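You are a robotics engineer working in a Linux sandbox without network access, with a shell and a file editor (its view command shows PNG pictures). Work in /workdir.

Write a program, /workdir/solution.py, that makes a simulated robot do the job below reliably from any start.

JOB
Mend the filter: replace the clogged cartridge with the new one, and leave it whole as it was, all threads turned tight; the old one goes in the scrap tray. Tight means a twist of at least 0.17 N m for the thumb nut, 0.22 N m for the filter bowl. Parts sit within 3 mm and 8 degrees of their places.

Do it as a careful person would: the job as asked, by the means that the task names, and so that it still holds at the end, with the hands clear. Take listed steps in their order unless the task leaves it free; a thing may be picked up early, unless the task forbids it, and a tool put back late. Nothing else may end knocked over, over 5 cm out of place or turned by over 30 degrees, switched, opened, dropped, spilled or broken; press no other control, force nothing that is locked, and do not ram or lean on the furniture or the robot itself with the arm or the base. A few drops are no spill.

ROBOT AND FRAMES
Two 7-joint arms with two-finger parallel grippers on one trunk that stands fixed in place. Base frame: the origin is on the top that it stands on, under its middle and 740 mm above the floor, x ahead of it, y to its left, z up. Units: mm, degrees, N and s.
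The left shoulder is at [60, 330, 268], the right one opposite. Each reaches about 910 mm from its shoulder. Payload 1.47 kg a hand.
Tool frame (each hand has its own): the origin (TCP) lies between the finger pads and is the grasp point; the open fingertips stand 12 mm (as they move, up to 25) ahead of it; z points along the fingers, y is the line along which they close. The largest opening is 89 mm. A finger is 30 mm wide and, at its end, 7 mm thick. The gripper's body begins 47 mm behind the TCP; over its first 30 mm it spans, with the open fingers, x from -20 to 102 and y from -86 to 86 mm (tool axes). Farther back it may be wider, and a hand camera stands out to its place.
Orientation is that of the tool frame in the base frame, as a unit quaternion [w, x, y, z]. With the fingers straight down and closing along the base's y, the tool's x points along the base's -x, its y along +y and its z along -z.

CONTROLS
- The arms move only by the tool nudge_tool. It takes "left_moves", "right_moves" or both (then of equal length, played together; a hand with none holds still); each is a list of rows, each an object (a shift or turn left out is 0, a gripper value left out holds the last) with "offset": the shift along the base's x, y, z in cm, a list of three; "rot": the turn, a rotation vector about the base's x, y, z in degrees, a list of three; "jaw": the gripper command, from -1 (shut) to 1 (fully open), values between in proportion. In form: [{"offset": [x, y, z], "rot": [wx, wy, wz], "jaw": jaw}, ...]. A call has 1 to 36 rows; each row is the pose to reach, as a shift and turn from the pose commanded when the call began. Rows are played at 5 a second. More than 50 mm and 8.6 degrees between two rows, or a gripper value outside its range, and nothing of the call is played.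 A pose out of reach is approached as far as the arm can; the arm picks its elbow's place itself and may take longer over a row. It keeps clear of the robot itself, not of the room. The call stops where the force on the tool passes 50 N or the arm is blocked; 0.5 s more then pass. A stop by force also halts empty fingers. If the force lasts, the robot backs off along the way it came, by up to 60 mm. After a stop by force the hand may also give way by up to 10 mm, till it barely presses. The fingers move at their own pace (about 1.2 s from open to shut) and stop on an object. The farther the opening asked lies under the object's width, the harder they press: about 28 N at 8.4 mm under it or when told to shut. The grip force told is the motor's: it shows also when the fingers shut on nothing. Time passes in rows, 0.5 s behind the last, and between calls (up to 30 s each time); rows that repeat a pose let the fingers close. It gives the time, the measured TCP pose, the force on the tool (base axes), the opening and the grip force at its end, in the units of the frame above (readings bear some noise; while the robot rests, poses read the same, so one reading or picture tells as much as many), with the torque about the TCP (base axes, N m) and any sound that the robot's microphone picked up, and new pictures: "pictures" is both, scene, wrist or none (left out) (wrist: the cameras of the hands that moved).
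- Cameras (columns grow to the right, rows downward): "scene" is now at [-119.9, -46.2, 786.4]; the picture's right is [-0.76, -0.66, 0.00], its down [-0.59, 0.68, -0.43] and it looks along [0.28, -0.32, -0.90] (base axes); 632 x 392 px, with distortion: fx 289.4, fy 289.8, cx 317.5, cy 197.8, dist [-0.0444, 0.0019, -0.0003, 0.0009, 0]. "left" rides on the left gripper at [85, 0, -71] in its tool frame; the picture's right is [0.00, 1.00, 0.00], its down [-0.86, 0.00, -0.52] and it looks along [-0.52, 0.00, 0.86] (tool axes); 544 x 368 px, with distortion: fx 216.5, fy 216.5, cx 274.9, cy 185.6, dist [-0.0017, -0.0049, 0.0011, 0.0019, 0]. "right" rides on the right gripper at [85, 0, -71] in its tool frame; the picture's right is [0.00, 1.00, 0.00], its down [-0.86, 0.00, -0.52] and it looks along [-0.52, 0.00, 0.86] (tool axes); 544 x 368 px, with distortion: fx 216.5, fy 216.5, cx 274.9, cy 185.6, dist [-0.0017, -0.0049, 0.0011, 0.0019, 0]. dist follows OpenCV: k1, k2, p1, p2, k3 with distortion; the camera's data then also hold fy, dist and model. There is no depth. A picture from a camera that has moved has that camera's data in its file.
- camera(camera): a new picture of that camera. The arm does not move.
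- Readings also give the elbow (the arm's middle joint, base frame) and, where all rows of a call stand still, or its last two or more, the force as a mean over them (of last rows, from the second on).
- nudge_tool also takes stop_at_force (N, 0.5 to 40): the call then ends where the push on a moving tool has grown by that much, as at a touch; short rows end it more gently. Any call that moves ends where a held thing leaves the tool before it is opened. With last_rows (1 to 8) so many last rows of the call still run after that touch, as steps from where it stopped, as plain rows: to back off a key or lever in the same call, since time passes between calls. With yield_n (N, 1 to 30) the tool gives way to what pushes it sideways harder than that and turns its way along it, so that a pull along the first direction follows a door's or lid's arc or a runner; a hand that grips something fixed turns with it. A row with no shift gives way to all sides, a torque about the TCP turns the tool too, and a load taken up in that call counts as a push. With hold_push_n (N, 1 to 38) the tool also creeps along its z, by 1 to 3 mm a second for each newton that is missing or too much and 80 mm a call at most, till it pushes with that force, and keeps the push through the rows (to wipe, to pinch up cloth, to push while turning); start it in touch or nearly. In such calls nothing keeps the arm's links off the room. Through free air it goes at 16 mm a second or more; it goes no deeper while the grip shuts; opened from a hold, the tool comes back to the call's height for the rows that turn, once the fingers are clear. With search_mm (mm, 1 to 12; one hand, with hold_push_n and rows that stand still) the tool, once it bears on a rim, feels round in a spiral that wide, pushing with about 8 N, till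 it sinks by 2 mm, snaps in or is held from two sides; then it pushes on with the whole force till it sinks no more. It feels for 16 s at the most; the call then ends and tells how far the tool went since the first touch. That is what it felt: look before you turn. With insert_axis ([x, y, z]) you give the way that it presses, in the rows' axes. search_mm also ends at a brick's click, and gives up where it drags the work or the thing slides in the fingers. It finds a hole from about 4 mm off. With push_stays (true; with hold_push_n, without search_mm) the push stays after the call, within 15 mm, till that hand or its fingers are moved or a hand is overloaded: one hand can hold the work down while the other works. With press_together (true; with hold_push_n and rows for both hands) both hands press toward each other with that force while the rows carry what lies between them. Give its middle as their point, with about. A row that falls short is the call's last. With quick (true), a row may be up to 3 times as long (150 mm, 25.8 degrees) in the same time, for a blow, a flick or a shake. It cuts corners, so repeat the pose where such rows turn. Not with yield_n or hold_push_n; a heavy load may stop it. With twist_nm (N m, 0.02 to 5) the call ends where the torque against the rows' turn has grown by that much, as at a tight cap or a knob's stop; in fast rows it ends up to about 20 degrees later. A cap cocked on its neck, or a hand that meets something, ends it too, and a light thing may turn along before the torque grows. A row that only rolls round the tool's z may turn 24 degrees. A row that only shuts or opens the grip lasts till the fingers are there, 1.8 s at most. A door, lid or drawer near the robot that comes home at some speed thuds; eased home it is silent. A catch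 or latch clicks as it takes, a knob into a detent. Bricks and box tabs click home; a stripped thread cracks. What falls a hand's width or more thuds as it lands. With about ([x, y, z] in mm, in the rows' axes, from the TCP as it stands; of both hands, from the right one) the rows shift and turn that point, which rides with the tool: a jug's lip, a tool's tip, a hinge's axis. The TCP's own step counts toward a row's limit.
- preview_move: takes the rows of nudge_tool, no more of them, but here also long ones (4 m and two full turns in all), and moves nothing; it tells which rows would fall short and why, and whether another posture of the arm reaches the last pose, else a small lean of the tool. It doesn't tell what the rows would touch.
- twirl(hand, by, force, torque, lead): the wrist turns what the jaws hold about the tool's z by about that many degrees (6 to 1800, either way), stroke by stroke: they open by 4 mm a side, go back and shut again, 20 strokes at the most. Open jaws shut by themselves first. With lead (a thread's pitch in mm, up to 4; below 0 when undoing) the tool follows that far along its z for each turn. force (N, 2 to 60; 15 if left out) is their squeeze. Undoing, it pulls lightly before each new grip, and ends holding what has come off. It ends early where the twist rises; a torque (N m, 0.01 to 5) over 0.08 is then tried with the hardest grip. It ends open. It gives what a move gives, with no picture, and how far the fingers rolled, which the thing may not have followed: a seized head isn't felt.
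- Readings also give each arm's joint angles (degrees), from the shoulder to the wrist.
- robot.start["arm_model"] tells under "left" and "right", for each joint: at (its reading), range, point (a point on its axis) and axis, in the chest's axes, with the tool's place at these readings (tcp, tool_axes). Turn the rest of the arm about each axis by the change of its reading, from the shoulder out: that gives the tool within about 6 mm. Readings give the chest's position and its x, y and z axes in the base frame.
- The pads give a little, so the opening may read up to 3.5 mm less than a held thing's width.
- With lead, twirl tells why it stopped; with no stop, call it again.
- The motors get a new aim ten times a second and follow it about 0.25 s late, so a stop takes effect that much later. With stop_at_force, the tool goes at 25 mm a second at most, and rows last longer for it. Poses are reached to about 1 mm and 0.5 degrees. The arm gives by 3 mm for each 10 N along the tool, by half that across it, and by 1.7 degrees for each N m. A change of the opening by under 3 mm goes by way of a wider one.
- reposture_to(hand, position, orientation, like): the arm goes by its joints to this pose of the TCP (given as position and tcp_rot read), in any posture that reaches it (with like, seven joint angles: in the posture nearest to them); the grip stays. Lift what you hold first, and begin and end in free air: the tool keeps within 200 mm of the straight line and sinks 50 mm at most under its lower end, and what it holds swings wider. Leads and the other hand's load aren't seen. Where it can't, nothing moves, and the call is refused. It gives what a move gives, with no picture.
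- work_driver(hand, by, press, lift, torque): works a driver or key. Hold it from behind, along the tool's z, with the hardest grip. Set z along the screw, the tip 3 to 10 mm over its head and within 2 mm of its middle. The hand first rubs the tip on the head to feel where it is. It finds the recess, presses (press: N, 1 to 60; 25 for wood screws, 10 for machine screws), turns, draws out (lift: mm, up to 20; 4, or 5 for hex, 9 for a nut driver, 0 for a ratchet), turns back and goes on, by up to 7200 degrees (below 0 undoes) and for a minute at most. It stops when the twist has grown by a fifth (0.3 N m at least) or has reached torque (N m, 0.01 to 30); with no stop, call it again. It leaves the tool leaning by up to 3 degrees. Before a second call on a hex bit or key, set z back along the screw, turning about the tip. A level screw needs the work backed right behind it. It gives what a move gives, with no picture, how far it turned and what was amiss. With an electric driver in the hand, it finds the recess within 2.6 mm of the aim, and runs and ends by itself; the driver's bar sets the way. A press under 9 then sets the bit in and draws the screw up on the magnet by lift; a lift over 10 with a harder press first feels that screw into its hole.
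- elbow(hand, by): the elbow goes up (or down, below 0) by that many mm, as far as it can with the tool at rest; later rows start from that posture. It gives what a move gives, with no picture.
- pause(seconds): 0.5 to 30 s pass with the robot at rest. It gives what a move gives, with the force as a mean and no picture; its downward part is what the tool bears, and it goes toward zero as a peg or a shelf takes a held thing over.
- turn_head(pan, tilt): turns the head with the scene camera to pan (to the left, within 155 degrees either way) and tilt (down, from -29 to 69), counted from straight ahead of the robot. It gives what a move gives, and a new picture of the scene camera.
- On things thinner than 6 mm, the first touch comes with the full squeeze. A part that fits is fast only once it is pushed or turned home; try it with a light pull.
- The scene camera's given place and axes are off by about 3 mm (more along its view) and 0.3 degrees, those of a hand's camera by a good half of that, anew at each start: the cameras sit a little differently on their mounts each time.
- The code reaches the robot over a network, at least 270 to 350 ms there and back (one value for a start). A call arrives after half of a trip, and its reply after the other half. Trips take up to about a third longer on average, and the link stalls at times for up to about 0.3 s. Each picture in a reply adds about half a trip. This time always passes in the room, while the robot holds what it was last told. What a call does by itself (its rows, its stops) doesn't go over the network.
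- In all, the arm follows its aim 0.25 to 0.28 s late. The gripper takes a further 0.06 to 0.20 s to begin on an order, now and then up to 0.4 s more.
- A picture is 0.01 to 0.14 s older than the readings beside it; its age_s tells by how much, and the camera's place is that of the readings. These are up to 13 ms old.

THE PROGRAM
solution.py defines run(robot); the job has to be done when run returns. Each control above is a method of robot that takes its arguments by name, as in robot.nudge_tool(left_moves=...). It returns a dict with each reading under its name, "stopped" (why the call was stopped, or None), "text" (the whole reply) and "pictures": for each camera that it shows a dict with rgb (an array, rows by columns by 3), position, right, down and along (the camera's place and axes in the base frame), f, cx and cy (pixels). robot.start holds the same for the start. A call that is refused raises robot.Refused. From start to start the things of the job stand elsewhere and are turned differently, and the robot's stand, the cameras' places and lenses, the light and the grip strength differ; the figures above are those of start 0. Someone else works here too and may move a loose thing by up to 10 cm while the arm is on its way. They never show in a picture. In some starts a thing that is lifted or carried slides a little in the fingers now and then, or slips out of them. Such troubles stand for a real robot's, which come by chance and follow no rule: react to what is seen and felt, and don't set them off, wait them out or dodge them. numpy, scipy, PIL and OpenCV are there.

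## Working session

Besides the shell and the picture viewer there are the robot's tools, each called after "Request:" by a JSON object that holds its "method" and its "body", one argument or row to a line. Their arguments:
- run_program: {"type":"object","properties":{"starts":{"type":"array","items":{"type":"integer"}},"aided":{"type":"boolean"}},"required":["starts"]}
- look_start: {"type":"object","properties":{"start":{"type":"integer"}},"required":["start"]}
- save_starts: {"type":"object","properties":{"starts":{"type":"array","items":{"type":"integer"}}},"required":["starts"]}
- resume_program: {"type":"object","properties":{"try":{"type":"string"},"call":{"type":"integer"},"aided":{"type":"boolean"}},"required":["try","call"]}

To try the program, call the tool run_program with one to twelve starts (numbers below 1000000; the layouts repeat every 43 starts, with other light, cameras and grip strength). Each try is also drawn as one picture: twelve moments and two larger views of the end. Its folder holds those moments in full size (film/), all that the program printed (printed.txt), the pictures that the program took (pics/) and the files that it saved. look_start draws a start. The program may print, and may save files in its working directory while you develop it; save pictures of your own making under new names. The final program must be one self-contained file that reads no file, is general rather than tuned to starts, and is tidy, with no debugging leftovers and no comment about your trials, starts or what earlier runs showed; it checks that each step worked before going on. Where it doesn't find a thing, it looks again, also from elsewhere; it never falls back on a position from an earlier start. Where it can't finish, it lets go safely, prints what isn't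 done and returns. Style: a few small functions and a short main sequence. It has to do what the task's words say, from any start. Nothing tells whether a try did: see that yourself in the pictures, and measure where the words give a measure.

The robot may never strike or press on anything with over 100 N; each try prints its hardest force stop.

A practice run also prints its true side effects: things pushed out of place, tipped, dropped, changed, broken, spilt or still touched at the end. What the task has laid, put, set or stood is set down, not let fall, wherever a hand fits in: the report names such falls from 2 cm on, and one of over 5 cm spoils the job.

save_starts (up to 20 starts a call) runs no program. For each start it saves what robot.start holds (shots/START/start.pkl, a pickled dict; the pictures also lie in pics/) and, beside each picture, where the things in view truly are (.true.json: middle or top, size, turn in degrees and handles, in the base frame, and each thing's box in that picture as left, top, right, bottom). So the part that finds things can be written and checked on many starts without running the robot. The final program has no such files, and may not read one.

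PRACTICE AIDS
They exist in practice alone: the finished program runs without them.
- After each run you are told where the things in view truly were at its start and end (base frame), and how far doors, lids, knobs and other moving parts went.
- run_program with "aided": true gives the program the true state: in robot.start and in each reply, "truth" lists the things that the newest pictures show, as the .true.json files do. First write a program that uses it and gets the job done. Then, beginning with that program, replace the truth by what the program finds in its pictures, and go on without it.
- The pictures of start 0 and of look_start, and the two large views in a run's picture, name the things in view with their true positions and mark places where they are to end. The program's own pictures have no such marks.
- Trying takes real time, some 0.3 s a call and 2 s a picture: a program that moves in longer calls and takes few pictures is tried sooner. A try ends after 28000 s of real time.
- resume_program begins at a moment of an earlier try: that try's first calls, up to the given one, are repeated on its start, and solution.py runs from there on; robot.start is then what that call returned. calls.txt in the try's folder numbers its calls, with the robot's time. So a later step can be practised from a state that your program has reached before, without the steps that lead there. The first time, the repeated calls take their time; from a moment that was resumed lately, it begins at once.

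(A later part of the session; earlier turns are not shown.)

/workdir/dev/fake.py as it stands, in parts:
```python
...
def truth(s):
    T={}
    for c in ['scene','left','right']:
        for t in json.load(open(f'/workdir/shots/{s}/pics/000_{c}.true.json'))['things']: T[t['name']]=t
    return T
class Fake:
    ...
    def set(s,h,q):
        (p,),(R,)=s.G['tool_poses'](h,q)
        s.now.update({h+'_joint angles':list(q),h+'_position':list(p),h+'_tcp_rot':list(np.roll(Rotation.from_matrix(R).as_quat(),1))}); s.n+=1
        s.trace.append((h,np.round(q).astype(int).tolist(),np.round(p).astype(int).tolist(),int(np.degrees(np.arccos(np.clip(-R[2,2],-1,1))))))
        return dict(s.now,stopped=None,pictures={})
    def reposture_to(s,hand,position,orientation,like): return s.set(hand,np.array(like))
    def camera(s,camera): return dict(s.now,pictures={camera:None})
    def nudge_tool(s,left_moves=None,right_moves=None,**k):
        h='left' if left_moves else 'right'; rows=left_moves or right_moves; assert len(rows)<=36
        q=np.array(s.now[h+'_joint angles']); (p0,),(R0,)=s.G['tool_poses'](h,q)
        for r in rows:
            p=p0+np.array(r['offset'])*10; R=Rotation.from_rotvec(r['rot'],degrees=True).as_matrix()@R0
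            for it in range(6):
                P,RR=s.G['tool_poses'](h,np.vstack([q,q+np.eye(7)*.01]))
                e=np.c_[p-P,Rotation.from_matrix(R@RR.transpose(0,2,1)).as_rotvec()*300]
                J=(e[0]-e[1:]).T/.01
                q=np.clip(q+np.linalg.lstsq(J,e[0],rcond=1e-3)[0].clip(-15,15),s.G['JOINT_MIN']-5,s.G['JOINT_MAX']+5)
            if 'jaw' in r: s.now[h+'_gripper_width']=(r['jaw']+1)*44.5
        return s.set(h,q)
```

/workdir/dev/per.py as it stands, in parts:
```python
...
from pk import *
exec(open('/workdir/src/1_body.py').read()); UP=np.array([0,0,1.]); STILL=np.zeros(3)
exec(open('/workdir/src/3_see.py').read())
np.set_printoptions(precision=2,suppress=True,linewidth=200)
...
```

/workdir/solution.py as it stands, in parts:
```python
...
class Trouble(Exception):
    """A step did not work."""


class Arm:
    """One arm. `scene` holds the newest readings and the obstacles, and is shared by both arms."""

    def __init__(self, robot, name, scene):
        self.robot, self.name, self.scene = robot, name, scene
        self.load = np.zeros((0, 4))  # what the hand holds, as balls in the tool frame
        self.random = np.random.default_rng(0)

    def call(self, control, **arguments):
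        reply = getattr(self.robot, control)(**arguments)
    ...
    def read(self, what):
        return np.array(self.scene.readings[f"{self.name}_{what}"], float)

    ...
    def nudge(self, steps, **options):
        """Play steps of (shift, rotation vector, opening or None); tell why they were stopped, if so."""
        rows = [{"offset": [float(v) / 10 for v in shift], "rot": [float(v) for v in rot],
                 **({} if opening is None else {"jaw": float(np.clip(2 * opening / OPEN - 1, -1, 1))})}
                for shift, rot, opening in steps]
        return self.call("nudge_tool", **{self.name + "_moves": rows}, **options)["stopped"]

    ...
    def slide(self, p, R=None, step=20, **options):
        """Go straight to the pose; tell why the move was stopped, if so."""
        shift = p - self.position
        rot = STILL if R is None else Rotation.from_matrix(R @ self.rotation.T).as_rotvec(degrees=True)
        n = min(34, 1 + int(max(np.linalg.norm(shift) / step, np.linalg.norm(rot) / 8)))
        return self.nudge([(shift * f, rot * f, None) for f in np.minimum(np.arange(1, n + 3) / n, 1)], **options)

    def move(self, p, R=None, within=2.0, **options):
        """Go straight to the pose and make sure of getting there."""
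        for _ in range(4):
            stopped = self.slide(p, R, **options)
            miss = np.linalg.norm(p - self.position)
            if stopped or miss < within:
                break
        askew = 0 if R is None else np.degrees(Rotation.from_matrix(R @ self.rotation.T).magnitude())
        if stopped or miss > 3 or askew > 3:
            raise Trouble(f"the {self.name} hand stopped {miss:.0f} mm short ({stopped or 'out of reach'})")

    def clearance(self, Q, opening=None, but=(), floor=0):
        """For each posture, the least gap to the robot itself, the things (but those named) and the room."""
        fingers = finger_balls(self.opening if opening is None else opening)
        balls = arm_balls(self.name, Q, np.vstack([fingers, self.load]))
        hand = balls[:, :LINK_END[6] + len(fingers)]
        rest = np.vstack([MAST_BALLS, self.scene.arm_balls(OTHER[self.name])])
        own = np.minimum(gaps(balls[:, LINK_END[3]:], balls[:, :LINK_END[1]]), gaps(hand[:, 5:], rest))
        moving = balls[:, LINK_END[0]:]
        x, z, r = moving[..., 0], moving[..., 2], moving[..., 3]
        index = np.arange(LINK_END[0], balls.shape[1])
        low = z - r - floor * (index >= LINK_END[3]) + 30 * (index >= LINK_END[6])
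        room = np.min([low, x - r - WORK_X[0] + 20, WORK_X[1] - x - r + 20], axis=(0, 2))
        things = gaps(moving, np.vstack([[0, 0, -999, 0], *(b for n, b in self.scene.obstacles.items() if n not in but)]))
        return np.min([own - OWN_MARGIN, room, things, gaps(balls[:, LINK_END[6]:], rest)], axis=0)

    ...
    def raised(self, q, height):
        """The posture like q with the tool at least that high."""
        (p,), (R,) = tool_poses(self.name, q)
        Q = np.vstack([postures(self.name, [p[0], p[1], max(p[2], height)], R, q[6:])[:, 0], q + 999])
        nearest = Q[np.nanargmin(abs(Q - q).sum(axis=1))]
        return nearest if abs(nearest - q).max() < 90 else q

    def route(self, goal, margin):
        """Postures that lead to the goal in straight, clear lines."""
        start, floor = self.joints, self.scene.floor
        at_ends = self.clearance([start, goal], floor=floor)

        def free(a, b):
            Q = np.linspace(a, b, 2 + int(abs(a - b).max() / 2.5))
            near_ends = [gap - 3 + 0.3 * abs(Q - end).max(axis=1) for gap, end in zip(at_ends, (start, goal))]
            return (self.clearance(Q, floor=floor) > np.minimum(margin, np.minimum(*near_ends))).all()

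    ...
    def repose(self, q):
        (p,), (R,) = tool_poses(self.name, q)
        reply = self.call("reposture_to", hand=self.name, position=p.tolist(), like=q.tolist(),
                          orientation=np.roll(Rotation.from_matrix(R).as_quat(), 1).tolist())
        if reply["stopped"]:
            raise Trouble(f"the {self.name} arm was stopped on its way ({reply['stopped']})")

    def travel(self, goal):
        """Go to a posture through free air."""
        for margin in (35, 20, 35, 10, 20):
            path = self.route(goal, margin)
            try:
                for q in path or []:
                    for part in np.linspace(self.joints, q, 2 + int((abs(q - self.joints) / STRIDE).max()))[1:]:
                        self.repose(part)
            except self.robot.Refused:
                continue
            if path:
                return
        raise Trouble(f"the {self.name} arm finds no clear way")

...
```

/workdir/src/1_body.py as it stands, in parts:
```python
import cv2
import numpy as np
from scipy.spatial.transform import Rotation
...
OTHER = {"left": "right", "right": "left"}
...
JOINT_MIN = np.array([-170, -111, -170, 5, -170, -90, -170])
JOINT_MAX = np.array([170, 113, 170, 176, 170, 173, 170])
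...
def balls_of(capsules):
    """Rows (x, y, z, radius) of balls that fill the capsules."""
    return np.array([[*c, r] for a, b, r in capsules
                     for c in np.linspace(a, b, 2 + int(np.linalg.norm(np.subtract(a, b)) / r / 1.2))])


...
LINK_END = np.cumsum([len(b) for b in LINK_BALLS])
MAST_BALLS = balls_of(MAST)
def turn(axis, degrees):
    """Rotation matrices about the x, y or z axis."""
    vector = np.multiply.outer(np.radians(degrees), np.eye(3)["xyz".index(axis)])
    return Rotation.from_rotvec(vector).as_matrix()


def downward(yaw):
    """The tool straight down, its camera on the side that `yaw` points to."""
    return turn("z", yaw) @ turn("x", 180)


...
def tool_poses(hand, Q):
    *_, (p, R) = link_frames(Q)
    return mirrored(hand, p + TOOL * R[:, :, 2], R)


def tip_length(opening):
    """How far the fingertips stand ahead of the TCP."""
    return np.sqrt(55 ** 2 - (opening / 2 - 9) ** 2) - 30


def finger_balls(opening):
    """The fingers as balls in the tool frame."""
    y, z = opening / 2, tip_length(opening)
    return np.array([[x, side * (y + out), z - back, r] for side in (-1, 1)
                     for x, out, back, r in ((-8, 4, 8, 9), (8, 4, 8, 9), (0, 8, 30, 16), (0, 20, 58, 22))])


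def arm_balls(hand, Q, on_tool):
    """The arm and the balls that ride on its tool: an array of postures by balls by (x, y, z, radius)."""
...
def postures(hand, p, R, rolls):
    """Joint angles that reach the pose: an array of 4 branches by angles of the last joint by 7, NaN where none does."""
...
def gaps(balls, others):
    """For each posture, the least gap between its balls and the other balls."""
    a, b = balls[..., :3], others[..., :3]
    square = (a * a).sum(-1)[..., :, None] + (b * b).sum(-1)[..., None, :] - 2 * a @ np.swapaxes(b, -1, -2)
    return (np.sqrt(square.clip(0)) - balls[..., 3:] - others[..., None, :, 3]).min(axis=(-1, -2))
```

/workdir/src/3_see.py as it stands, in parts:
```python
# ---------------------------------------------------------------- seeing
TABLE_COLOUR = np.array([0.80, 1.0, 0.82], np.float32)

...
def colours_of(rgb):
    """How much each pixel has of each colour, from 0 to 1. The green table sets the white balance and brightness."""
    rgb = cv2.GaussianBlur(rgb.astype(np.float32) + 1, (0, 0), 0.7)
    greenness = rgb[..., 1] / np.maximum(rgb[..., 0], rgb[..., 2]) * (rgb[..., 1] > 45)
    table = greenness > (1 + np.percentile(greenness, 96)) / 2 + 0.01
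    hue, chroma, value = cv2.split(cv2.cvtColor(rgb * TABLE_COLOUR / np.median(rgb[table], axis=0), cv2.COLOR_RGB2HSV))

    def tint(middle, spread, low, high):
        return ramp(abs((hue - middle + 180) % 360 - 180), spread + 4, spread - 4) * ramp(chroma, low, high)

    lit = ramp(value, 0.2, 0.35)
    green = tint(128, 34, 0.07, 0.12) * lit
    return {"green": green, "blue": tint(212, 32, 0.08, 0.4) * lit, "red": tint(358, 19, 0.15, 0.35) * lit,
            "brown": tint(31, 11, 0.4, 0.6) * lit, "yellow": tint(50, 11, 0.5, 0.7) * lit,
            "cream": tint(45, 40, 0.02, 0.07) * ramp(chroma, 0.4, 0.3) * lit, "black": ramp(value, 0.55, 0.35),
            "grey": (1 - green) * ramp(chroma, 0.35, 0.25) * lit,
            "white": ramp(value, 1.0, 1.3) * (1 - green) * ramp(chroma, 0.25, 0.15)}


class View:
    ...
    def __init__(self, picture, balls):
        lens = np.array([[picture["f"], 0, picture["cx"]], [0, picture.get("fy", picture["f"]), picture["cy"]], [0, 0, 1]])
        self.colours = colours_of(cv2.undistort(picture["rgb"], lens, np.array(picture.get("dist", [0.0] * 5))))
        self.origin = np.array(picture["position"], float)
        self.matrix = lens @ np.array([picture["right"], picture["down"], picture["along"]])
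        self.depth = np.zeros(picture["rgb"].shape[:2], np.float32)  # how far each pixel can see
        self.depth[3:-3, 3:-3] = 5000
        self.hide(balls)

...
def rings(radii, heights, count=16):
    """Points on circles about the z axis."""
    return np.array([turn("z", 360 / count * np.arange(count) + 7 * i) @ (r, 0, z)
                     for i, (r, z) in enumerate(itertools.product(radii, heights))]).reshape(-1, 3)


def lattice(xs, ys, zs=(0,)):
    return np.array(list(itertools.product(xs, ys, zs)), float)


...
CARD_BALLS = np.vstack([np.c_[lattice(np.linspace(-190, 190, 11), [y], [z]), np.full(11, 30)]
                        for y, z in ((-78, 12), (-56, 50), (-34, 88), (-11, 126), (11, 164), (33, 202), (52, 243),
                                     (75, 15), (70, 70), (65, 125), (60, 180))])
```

View /workdir/v.png

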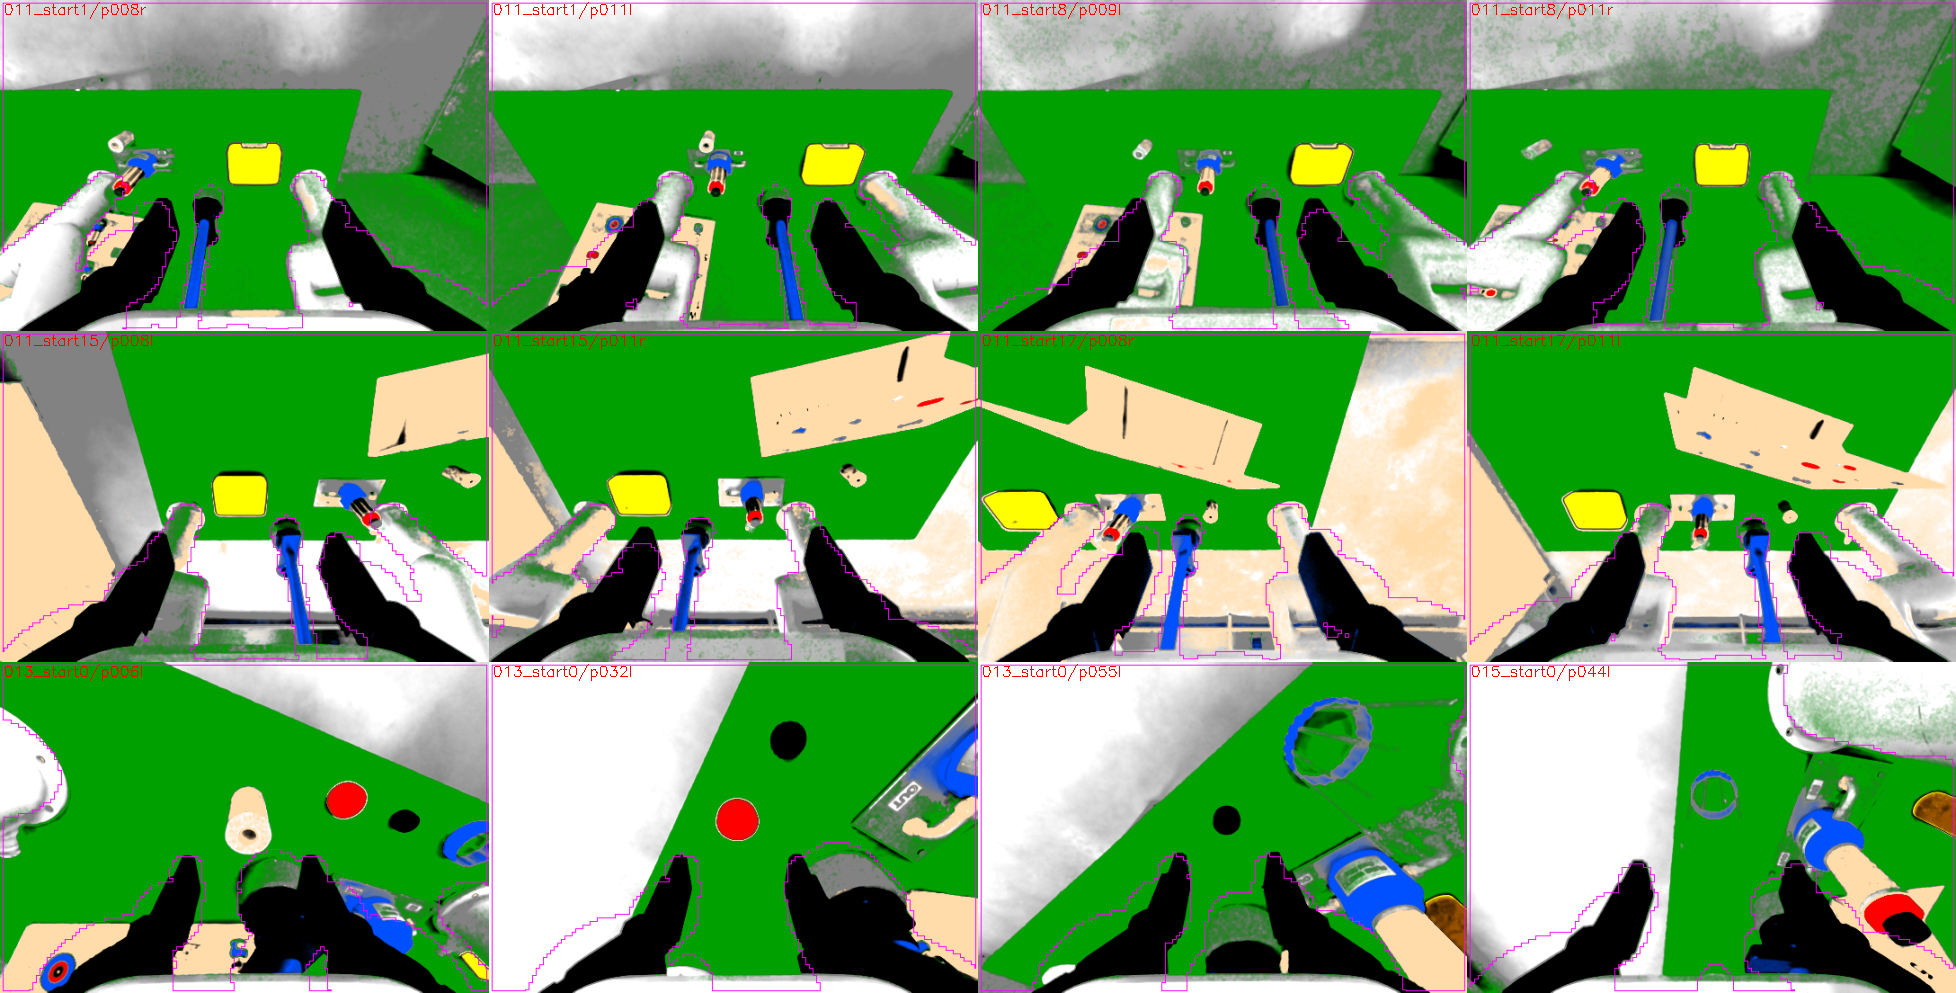

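```bash
cd /workdir && python3 - <<'EOF'
s=open('src/1_body.py').read()
if 'itertools' not in s:
    s=s.replace("import cv2\n","import itertools\nfrom collections import namedtuple\n\nimport cv2\n",1)
open('src/1_body.py','w').write(s)
s=open('src/3_see.py').read()
s=s.replace("TABLE_COLOUR = np.array([0.80, 1.0, 0.82], np.float32)","TABLE_COLOUR = np.array([0.85, 1.0, 0.87], np.float32)")
s=s.replace('''from 0 to 1. The green table sets the white balance and brightness."""''','''from 0 to 1.

    The green table and the white gripper at the picture's lower edge set the white balance and the brightness."""''')
s=s.replace('''    hue, chroma, value = cv2.split(cv2.cvtColor(rgb * TABLE_COLOUR / np.median(rgb[table], axis=0), cv2.COLOR_RGB2HSV))
''','''    table, gripper = np.median(rgb[table], axis=0), np.median(rgb[-12:-4, 200:350], axis=(0, 1))
    gain = (TABLE_COLOUR / table) ** 0.6 * (gripper[1] / gripper / table[1]) ** 0.4
    hue, chroma, value = cv2.split(cv2.cvtColor(rgb * gain, cv2.COLOR_RGB2HSV))
''')
s=s.replace("green = tint(128, 34, 0.07, 0.12) * lit","green = tint(128, 32, 0.06, 0.11) * lit")
open('src/3_see.py','w').write(s)
EOF
cat > src/2_arm.py <<'EOF'


# ---------------------------------------------------------------- moving
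UP = np.array([0.0, 0, 1])
STILL = np.zeros(3)
OPEN = 89.0
PARK = np.array([120.0, -40, 0, 35, 0, -50, 0])  # stretched upward, leaning away from the work
WORK_X = (-200, 600)  # the arms stay between these, clear of a wall behind or ahead
OWN_MARGIN = 15  # the robot refuses to come nearer than about this to itself
STRIDE = np.array([40, 30, 60, 40, 60, 60, 120])  # the longest step of each joint in one call
NO_BALLS = np.zeros((0, 4))

# A way for an arm to come down from posture q to the pose (p, R), and to roll there by `sweep` either way.
Plan = namedtuple("Plan", "worth clear arm q p R sweep")


class Trouble(Exception):
    """A step did not work."""


def moved(balls, p, R):
    return np.c_[balls[:, :3] @ R.T + p, balls[:, 3]]


class Arm:
    """One arm. `scene` holds the newest readings and the obstacles, and is shared by both arms."""

    def __init__(self, robot, name, scene):
        self.robot, self.name, self.scene = robot, name, scene
        self.held, self.load = None, NO_BALLS  # the part in the hand, and its balls in the tool frame
        self.random = np.random.default_rng(0)

    def call(self, control, **arguments):
        try:
            reply = getattr(self.robot, control)(**arguments)
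        except self.robot.Refused as refusal:
            raise Trouble(f"{control} was refused: {refusal}") from refusal
        self.scene.readings.update(reply)
        return reply

    def read(self, what):
        return np.array(self.scene.readings[f"{self.name}_{what}"], float)

    position = property(lambda self: self.read("position"))
    joints = property(lambda self: self.read("joint angles"))
    opening = property(lambda self: float(self.read("gripper_width")))
    rotation = property(lambda self: Rotation.from_quat(np.roll(self.read("tcp_rot"), -1)).as_matrix())
    other = property(lambda self: self.scene.arms[OTHER[self.name]])

    def balls(self, q=None):
        on_tool = np.vstack([finger_balls(self.opening), self.load])
        return arm_balls(self.name, self.joints if q is None else q, on_tool)[0]

    def nudge(self, steps, **options):
        """Play steps of (shift, rotation vector, opening or None); tell why they were stopped, if so."""
        rows = [{"offset": [float(v) / 10 for v in shift], "rot": [float(v) for v in rot],
                 **({} if opening is None else {"jaw": float(np.clip(2 * opening / OPEN - 1, -1, 1))})}
                for shift, rot, opening in steps]
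        return self.call("nudge_tool", **{self.name + "_moves": rows}, **options)["stopped"]

    def grip(self, opening):
        self.nudge([(STILL, STILL, opening)] * 2)

    def roll(self, by, lead=0, rate=20, opening=None, **options):
        """Set the opening if one is given, then turn about the vertical while rising by `lead`."""
        first = [] if opening is None else [(STILL, STILL, opening)]
        shares = np.linspace(0, 1, 2 + int(abs(by) / rate))[1:]
        return self.nudge(first + [(UP * lead * f, UP * by * f, None) for f in shares], **options)

    def slide(self, p, R=None, step=20, **options):
        """Go straight to the pose; tell why the move was stopped, if so."""
        shift = p - self.position
        rot = STILL if R is None else Rotation.from_matrix(R @ self.rotation.T).as_rotvec(degrees=True)
        n = min(34, 1 + int(max(np.linalg.norm(shift) / step, np.linalg.norm(rot) / 8)))
        return self.nudge([(shift * f, rot * f, None) for f in np.minimum(np.arange(1, n + 2) / n, 1)], **options)

    def move(self, p, R=None, **options):
        """Go straight to the pose and make sure of getting there."""
        for _ in range(3):
            stopped = self.slide(p, R, **options)
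            miss = np.linalg.norm(p - self.position)
            if stopped or miss < 1.8:
                break
        askew = 0 if R is None else np.degrees(Rotation.from_matrix(R @ self.rotation.T).magnitude())
        if stopped or miss > 3 or askew > 3:
            raise Trouble(f"the {self.name} hand stopped {miss:.0f} mm short ({stopped or 'out of reach'})")

    def clearance(self, Q, other, opening=None, but=(), floor=0):
        """For each posture, the least gap to the robot itself, the things (but those named) and the room."""
        fingers = finger_balls(self.opening if opening is None else opening)
        balls = arm_balls(self.name, Q, np.vstack([fingers, self.load]))
        hand = balls[:, :LINK_END[6] + len(fingers)]
        rest = np.vstack([MAST_BALLS, other])
        own = np.minimum(gaps(balls[:, LINK_END[3]:], balls[:, :LINK_END[1]]), gaps(hand[:, 5:], rest))
        moving = balls[:, LINK_END[0]:]
        x, z, r = moving[..., 0], moving[..., 2], moving[..., 3]
        index = np.arange(LINK_END[0], balls.shape[1])
        low = z - r - floor * (index >= LINK_END[3]) + 40 * (index >= LINK_END[6])
        room = np.min([low, x - r - WORK_X[0] + 20, WORK_X[1] - x - r + 20], axis=(0, 2))
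        things = np.vstack([[0, 0, -999, 0], *(b for name, b in self.scene.obstacles.items() if name not in but)])
        return np.min([own - OWN_MARGIN, room, gaps(moving, things), gaps(balls[:, LINK_END[6]:], rest)], axis=0)

    def plan(self, poses, rise=0, sweep=0, opening=None, but=()):
        """The best way to come down by `rise` to one of the poses, with the other arm parked."""
        best, other = Plan(-np.inf, -np.inf, self, None, None, None, sweep), self.other.balls(PARK)
        rolls = np.arange(sweep - 160.0, 161 - sweep, 10)
        for p, R in poses:
            Q = np.array([postures(self.name, p + UP * h, R, rolls).reshape(-1, 7)
                          for h in np.linspace(rise, 0, 1 + int(rise / 40))])
            Q = Q[:, abs(Q - Q[0]).max(axis=(0, 2)) < 60]
            if not Q.size:
                continue
            rolled = [Q[-1] + np.eye(7)[6] * a for a in np.linspace(-sweep, sweep, 2 + sweep // 15) if sweep]
            clear = self.clearance(np.vstack([*Q, *rolled]), other, opening, but).reshape(-1, Q.shape[1]).min(axis=0)
            to_limit = np.minimum(Q - JOINT_MIN, JOINT_MAX - Q).min(axis=(0, 2))
            worth = (np.minimum(clear, 25) + 2 * np.minimum(clear, 5) + 0.1 * np.minimum(clear, 60)
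                     + 0.7 * np.minimum(to_limit, 15) - 0.05 * abs(Q[-1][:, [2, 4]]).sum(axis=1)
                     - 0.015 * abs(Q[0] - self.joints).sum(axis=1) - 20 * np.hypot(*R[:2, 2]))
            i = np.argmax(worth)
            if worth[i] > best.worth:
                best = Plan(worth[i], clear[i], self, Q[0, i], p, R, sweep)
        return best

    def raised(self, q, height):
        """The posture like q with the tool at least that high."""
        (p,), (R,) = tool_poses(self.name, q)
        Q = np.vstack([postures(self.name, [p[0], p[1], max(p[2], height)], R, q[6:])[:, 0], q + 999])
        nearest = Q[np.nanargmin(abs(Q - q).sum(axis=1))]
        return nearest if abs(nearest - q).max() < 90 else q

    def route(self, goal, margin):
        """Postures that lead to the goal in straight, clear lines."""
        start, floor, other = self.joints, self.scene.floor, self.other.balls()
        at_ends = self.clearance([start, goal], other, floor=floor)

        def free(a, b):
            Q = np.linspace(a, b, 2 + int(abs(a - b).max() / 2.5))
            near_ends = [gap - 3 + 0.3 * abs(Q - end).max(axis=1) for gap, end in zip(at_ends, (start, goal))]
            return (self.clearance(Q, other, floor=floor) > np.minimum(margin, np.minimum(*near_ends))).all()

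        def shortened(path):
            last = next(i for i in range(len(path) - 1, 0, -1) if i == 1 or free(path[0], path[i]))
            return [path[last]] + (shortened(path[last:]) if last < len(path) - 1 else [])

        for height in (0, 260, 330, 420):
            path = [start, self.raised(start, height), self.raised(goal, height), goal]
            if all(map(free, path, path[1:])):
                return shortened(path)
        trees = [[[start]], [[goal]]]
        for i in range(1200):
            grown, met = trees[i % 2], trees[1 - i % 2]
            aim = start + (goal - start) * self.random.random() + self.random.normal(0, 15 + i / 12, 7)
            branch = min(grown, key=lambda b: np.linalg.norm(b[-1] - aim))
            q = branch[-1] + (aim - branch[-1]) * min(1, 30 / abs(aim - branch[-1]).max())
            q = np.clip(q, JOINT_MIN, JOINT_MAX)
            if free(branch[-1], q):
                grown.append(branch + [q])
                nearest = min(met, key=lambda b: np.linalg.norm(b[-1] - q))
                if free(q, nearest[-1]):
                    path = branch + [q] + nearest[::-1]
                    return shortened(path[::-1] if i % 2 else path)
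        return None

    def repose(self, q):
        (p,), (R,) = tool_poses(self.name, q)
        reply = self.call("reposture_to", hand=self.name, position=p.tolist(), like=q.tolist(),
                          orientation=np.roll(Rotation.from_matrix(R).as_quat(), 1).tolist())
        if reply["stopped"]:
            raise Trouble(f"the {self.name} arm was stopped on its way ({reply['stopped']})")
        self.check_hold()

    def travel(self, goal):
        """Go to a posture through free air."""
        path = next(filter(None, (self.route(goal, margin) for margin in (35, 20, 10))), None)
        if not path:
            raise Trouble(f"the {self.name} arm finds no clear way")
        for q in path:
            for stage in np.linspace(self.joints, q, 2 + int((abs(q - self.joints) / STRIDE).max()))[1:]:
                self.repose(stage)

    def park(self):
        if abs(self.joints - PARK).max() > 15:
            self.travel(PARK)

    def hover(self, plan):
        """Go to where the plan begins."""
        if plan.clear < -8:
            raise Trouble(f"the {self.name} hand has no room for the next step")
        self.other.park()
        self.travel(plan.q)

    def check_hold(self):
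        if self.held and abs(self.opening - self.held.width) > 5:
            raise Trouble(f"the {self.held.name} is not in the {self.name} hand")
EOF
cat > /tmp/c.py <<'EOF'
import sys,time; sys.path.insert(0,'/workdir/dev')
from fake import *
exec(open('src/1_body.py').read()+open('src/2_arm.py').read()+open('src/3_see.py').read())
np.set_printoptions(precision=0,suppress=True,linewidth=200)
class S: pass
def column(p, width, height):
    r = width / 2
    return balls_of([(p + UP * min(r / 2, height / 2), p + UP * max(height - r / 2, height / 2), r * 1.1)])
def grasps(place,w,h,reach,tilts):
    return [(place+UP*(h-reach)-tip_length(w)*R[:,2],R) for t in tilts for y in range(0,360,20) for R in [downward(y)@turn('y',t)]]
def d(p): return '%4.0f/%4.0f'%(p.clear,p.worth) + ('' if p.R is None else ' t%2.0f'%np.degrees(np.arccos(min(1,-p.R[2,2]))))
seen=set()
for s in range(30):
    T=truth(s); r=Fake(s,globals()); sc=S(); sc.readings=dict(r.start); sc.floor=130; sc.arms={h:Arm(r,h,sc) for h in OTHER}
    F=np.array(T['filter bowl']['centre'])*[1,1,0]; N=np.array(T['new cartridge']['centre'])*[1,1,0]; Tr=F+[0,-330*np.sign(T['filter bowl']['yaw']),0]
    sc.obstacles={'filter':np.vstack([column(F,60,62),moved(balls_of([((0,-62,20),(0,62,20),16),((0,0,60),(0,0,152),6)]),F,np.eye(3))])}
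    if 'leaflet' in T: sc.obstacles['card']=moved(CARD_BALLS,np.array(T['leaflet']['centre'])*[1,1,0],turn('z',T['leaflet']['yaw']))
    far=sc.arms['left' if F[1]<0 else 'right']; near=far.other
    out=f'{s:2d} F{F[:2]} N{N[:2]} new: '
    for a in (far,near):
        p=a.plan(grasps(N,40,70,32,[0]),135,0,60)
        out+=d(p)
        if p.clear<5: out+=' ('+d(a.plan(grasps(N,40,70,25,[-40,-20,20,40]),135,0,60))+')'
        out+=' | '
        if p.clear>=5: break
    if (*F,*Tr) not in seen:
        seen.add((*F,*Tr))
        out+='\n      filter '+' '.join(d(far.plan(grasps(F+UP*z,w,h,re,[0]),175-z,sw,w+14,['filter'])) for z,w,h,re in((50,57,118,44),(143,25,13,11)) for sw in (75,45))+' old '+d(far.plan(grasps(F+UP*62,40,70,32,[0]),113,0,54,['filter']))
        out+='\n      tray '+' '.join(d(a.plan([g for o in lattice((-25,25),(-40,40),[4]) for g in grasps(Tr+o,40,70,32,[0])],135,0,60)) for a in (far,near))
    print(out,flush=True)
EOF
time python3 /tmp/c.py
```

```text
 0 F[   0. -170.] N[109.  79.] new:   19/  28 t 0 | 
      filter   27/  45 t 0   29/  45 t 0   28/  40 t 0   34/  45 t 0 old   39/  47 t 0
      tray -inf/-inf   28/  33 t 0
 1 F[150. 180.] N[235. 207.] new:   24/  44 t 0 | 
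      filter   36/  43 t 0   28/  45 t 0   33/  42 t 0   26/  44 t 0 old   48/  48 t 0
      tray   61/  41 t 0   58/  46 t 0
 2 F[150. 180.] N[260. 313.] new:   46/  47 t 0 | 
 3 F[100. 170.] N[121.   7.] new:    3/  13 t 0 (  22/  30 t20) |    3/  15 t 0 (  19/  29 t20) | 
      filter   25/  34 t 0   26/  43 t 0   23/  33 t 0   36/  47 t 0 old   40/  46 t 0
      tray -inf/-inf   50/  33 t 0
 4 F[   0. -170.] N[110. 130.] new:   27/  29 t 0 | 
 5 F[ 350. -220.] N[416. -52.] new:   68/  50 t 0 | 
      filter   60/  49 t 0   61/  49 t 0   83/  49 t 0   83/  49 t 0 old   66/  49 t 0
      tray -inf/-inf   57/  42 t 0
 6 F[   0. -170.] N[132. -82.] new:   26/  38 t 0 | 
 7 F[100. 170.] N[ 61. -75.] new:   -2/ -11 t 0 (  17/  16 t20) |   -2/  -6 t 0 (  17/  26 t20) | 
 8 F[150. 180.] N[210. 358.] new: -inf/-inf (  37/  36 t20) |   28/  27 t 0 | 
 9 F[   0. -170.] N[  77. -106.] new:   23/  35 t 0 | 
10 F[ 100. -170.] N[ 174. -267.] new:    8/  28 t 0 | 
      filter   25/  34 t 0   26/  43 t 0   23/  33 t 0   36/  47 t 0 old   40/  46 t 0
      tray -inf/-inf   50/  32 t 0
11 F[   0. -170.] N[ 100. -153.] new:   30/  46 t 0 | 
12 F[ 150. -220.] N[207. -50.] new:   65/  42 t 0 | 
      filter    2/  12 t 0    3/  14 t 0    0/   5 t 0   12/  28 t 0 old   19/  39 t 0
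      tray -inf/-inf   79/  46 t 0
13 F[150. 180.] N[257. 234.] new:   45/  48 t 0 | 
14 F[150. 220.] N[127.  -7.] new:    5/  21 t 0 | 
      filter    2/  12 t 0    3/  14 t 0    0/   5 t 0   12/  28 t 0 old   19/  39 t 0
      tray -inf/-inf   79/  46 t 0
15 F[ 150. -180.] N[ 224. -450.] new: -inf/-inf (  26/  30 t40) |   43/  31 t 0 | 
      filter   36/  43 t 0   28/  45 t 0   33/  42 t 0   26/  44 t 0 old   48/  48 t 0
      tray   61/  40 t 0   58/  47 t 0
16 F[ 150. -180.] N[ 254. -229.] new:   39/  47 t 0 | 
17 F[100. 170.] N[109. -86.] new:   22/  30 t 0 | 
18 F[100. 170.] N[122. -12.] new:    3/  14 t 0 (  22/  33 t20) |    3/  15 t 0 (  24/  30 t20) | 
19 F[ 150. -180.] N[ 220. -330.] new:   20/  39 t 0 | 
20 F[ 150. -180.] N[  71. -102.] new:   18/  30 t 0 | 
21 F[ 150. -180.] N[ 218. -302.] new:   35/  46 t 0 | 
22 F[150. 180.] N[149.  42.] new:   23/  35 t 0 | 
23 F[150. 220.] N[110.  92.] new:   27/  37 t 0 | 
24 F[ 200. -220.] N[126.  69.] new:   16/  29 t 0 | 
      filter   39/  45 t 0   34/  45 t 0   36/  45 t 0   46/  46 t 0 old   51/  48 t 0
      tray -inf/-inf   84/  49 t 0
25 F[  50. -170.] N[ 140. -151.] new:   21/  42 t 0 | 
      filter   21/  35 t 0   21/  41 t 0   19/  32 t 0   31/  45 t 0 old   37/  47 t 0
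      tray -inf/-inf   50/  32 t 0
26 F[ 150. -180.] N[  67. -128.] new:   27/  40 t 0 | 
27 F[   0. -170.] N[48. 91.] new:    6/  12 t 0 | 
28 F[   0. -170.] N[ 119. -108.] new:   28/  40 t 0 | 
29 F[   0. -170.] N[155. 113.] new:   52/  38 t 0 | 
real	1m30.291s
user	1m23.784s
sys	0m4.268s
```

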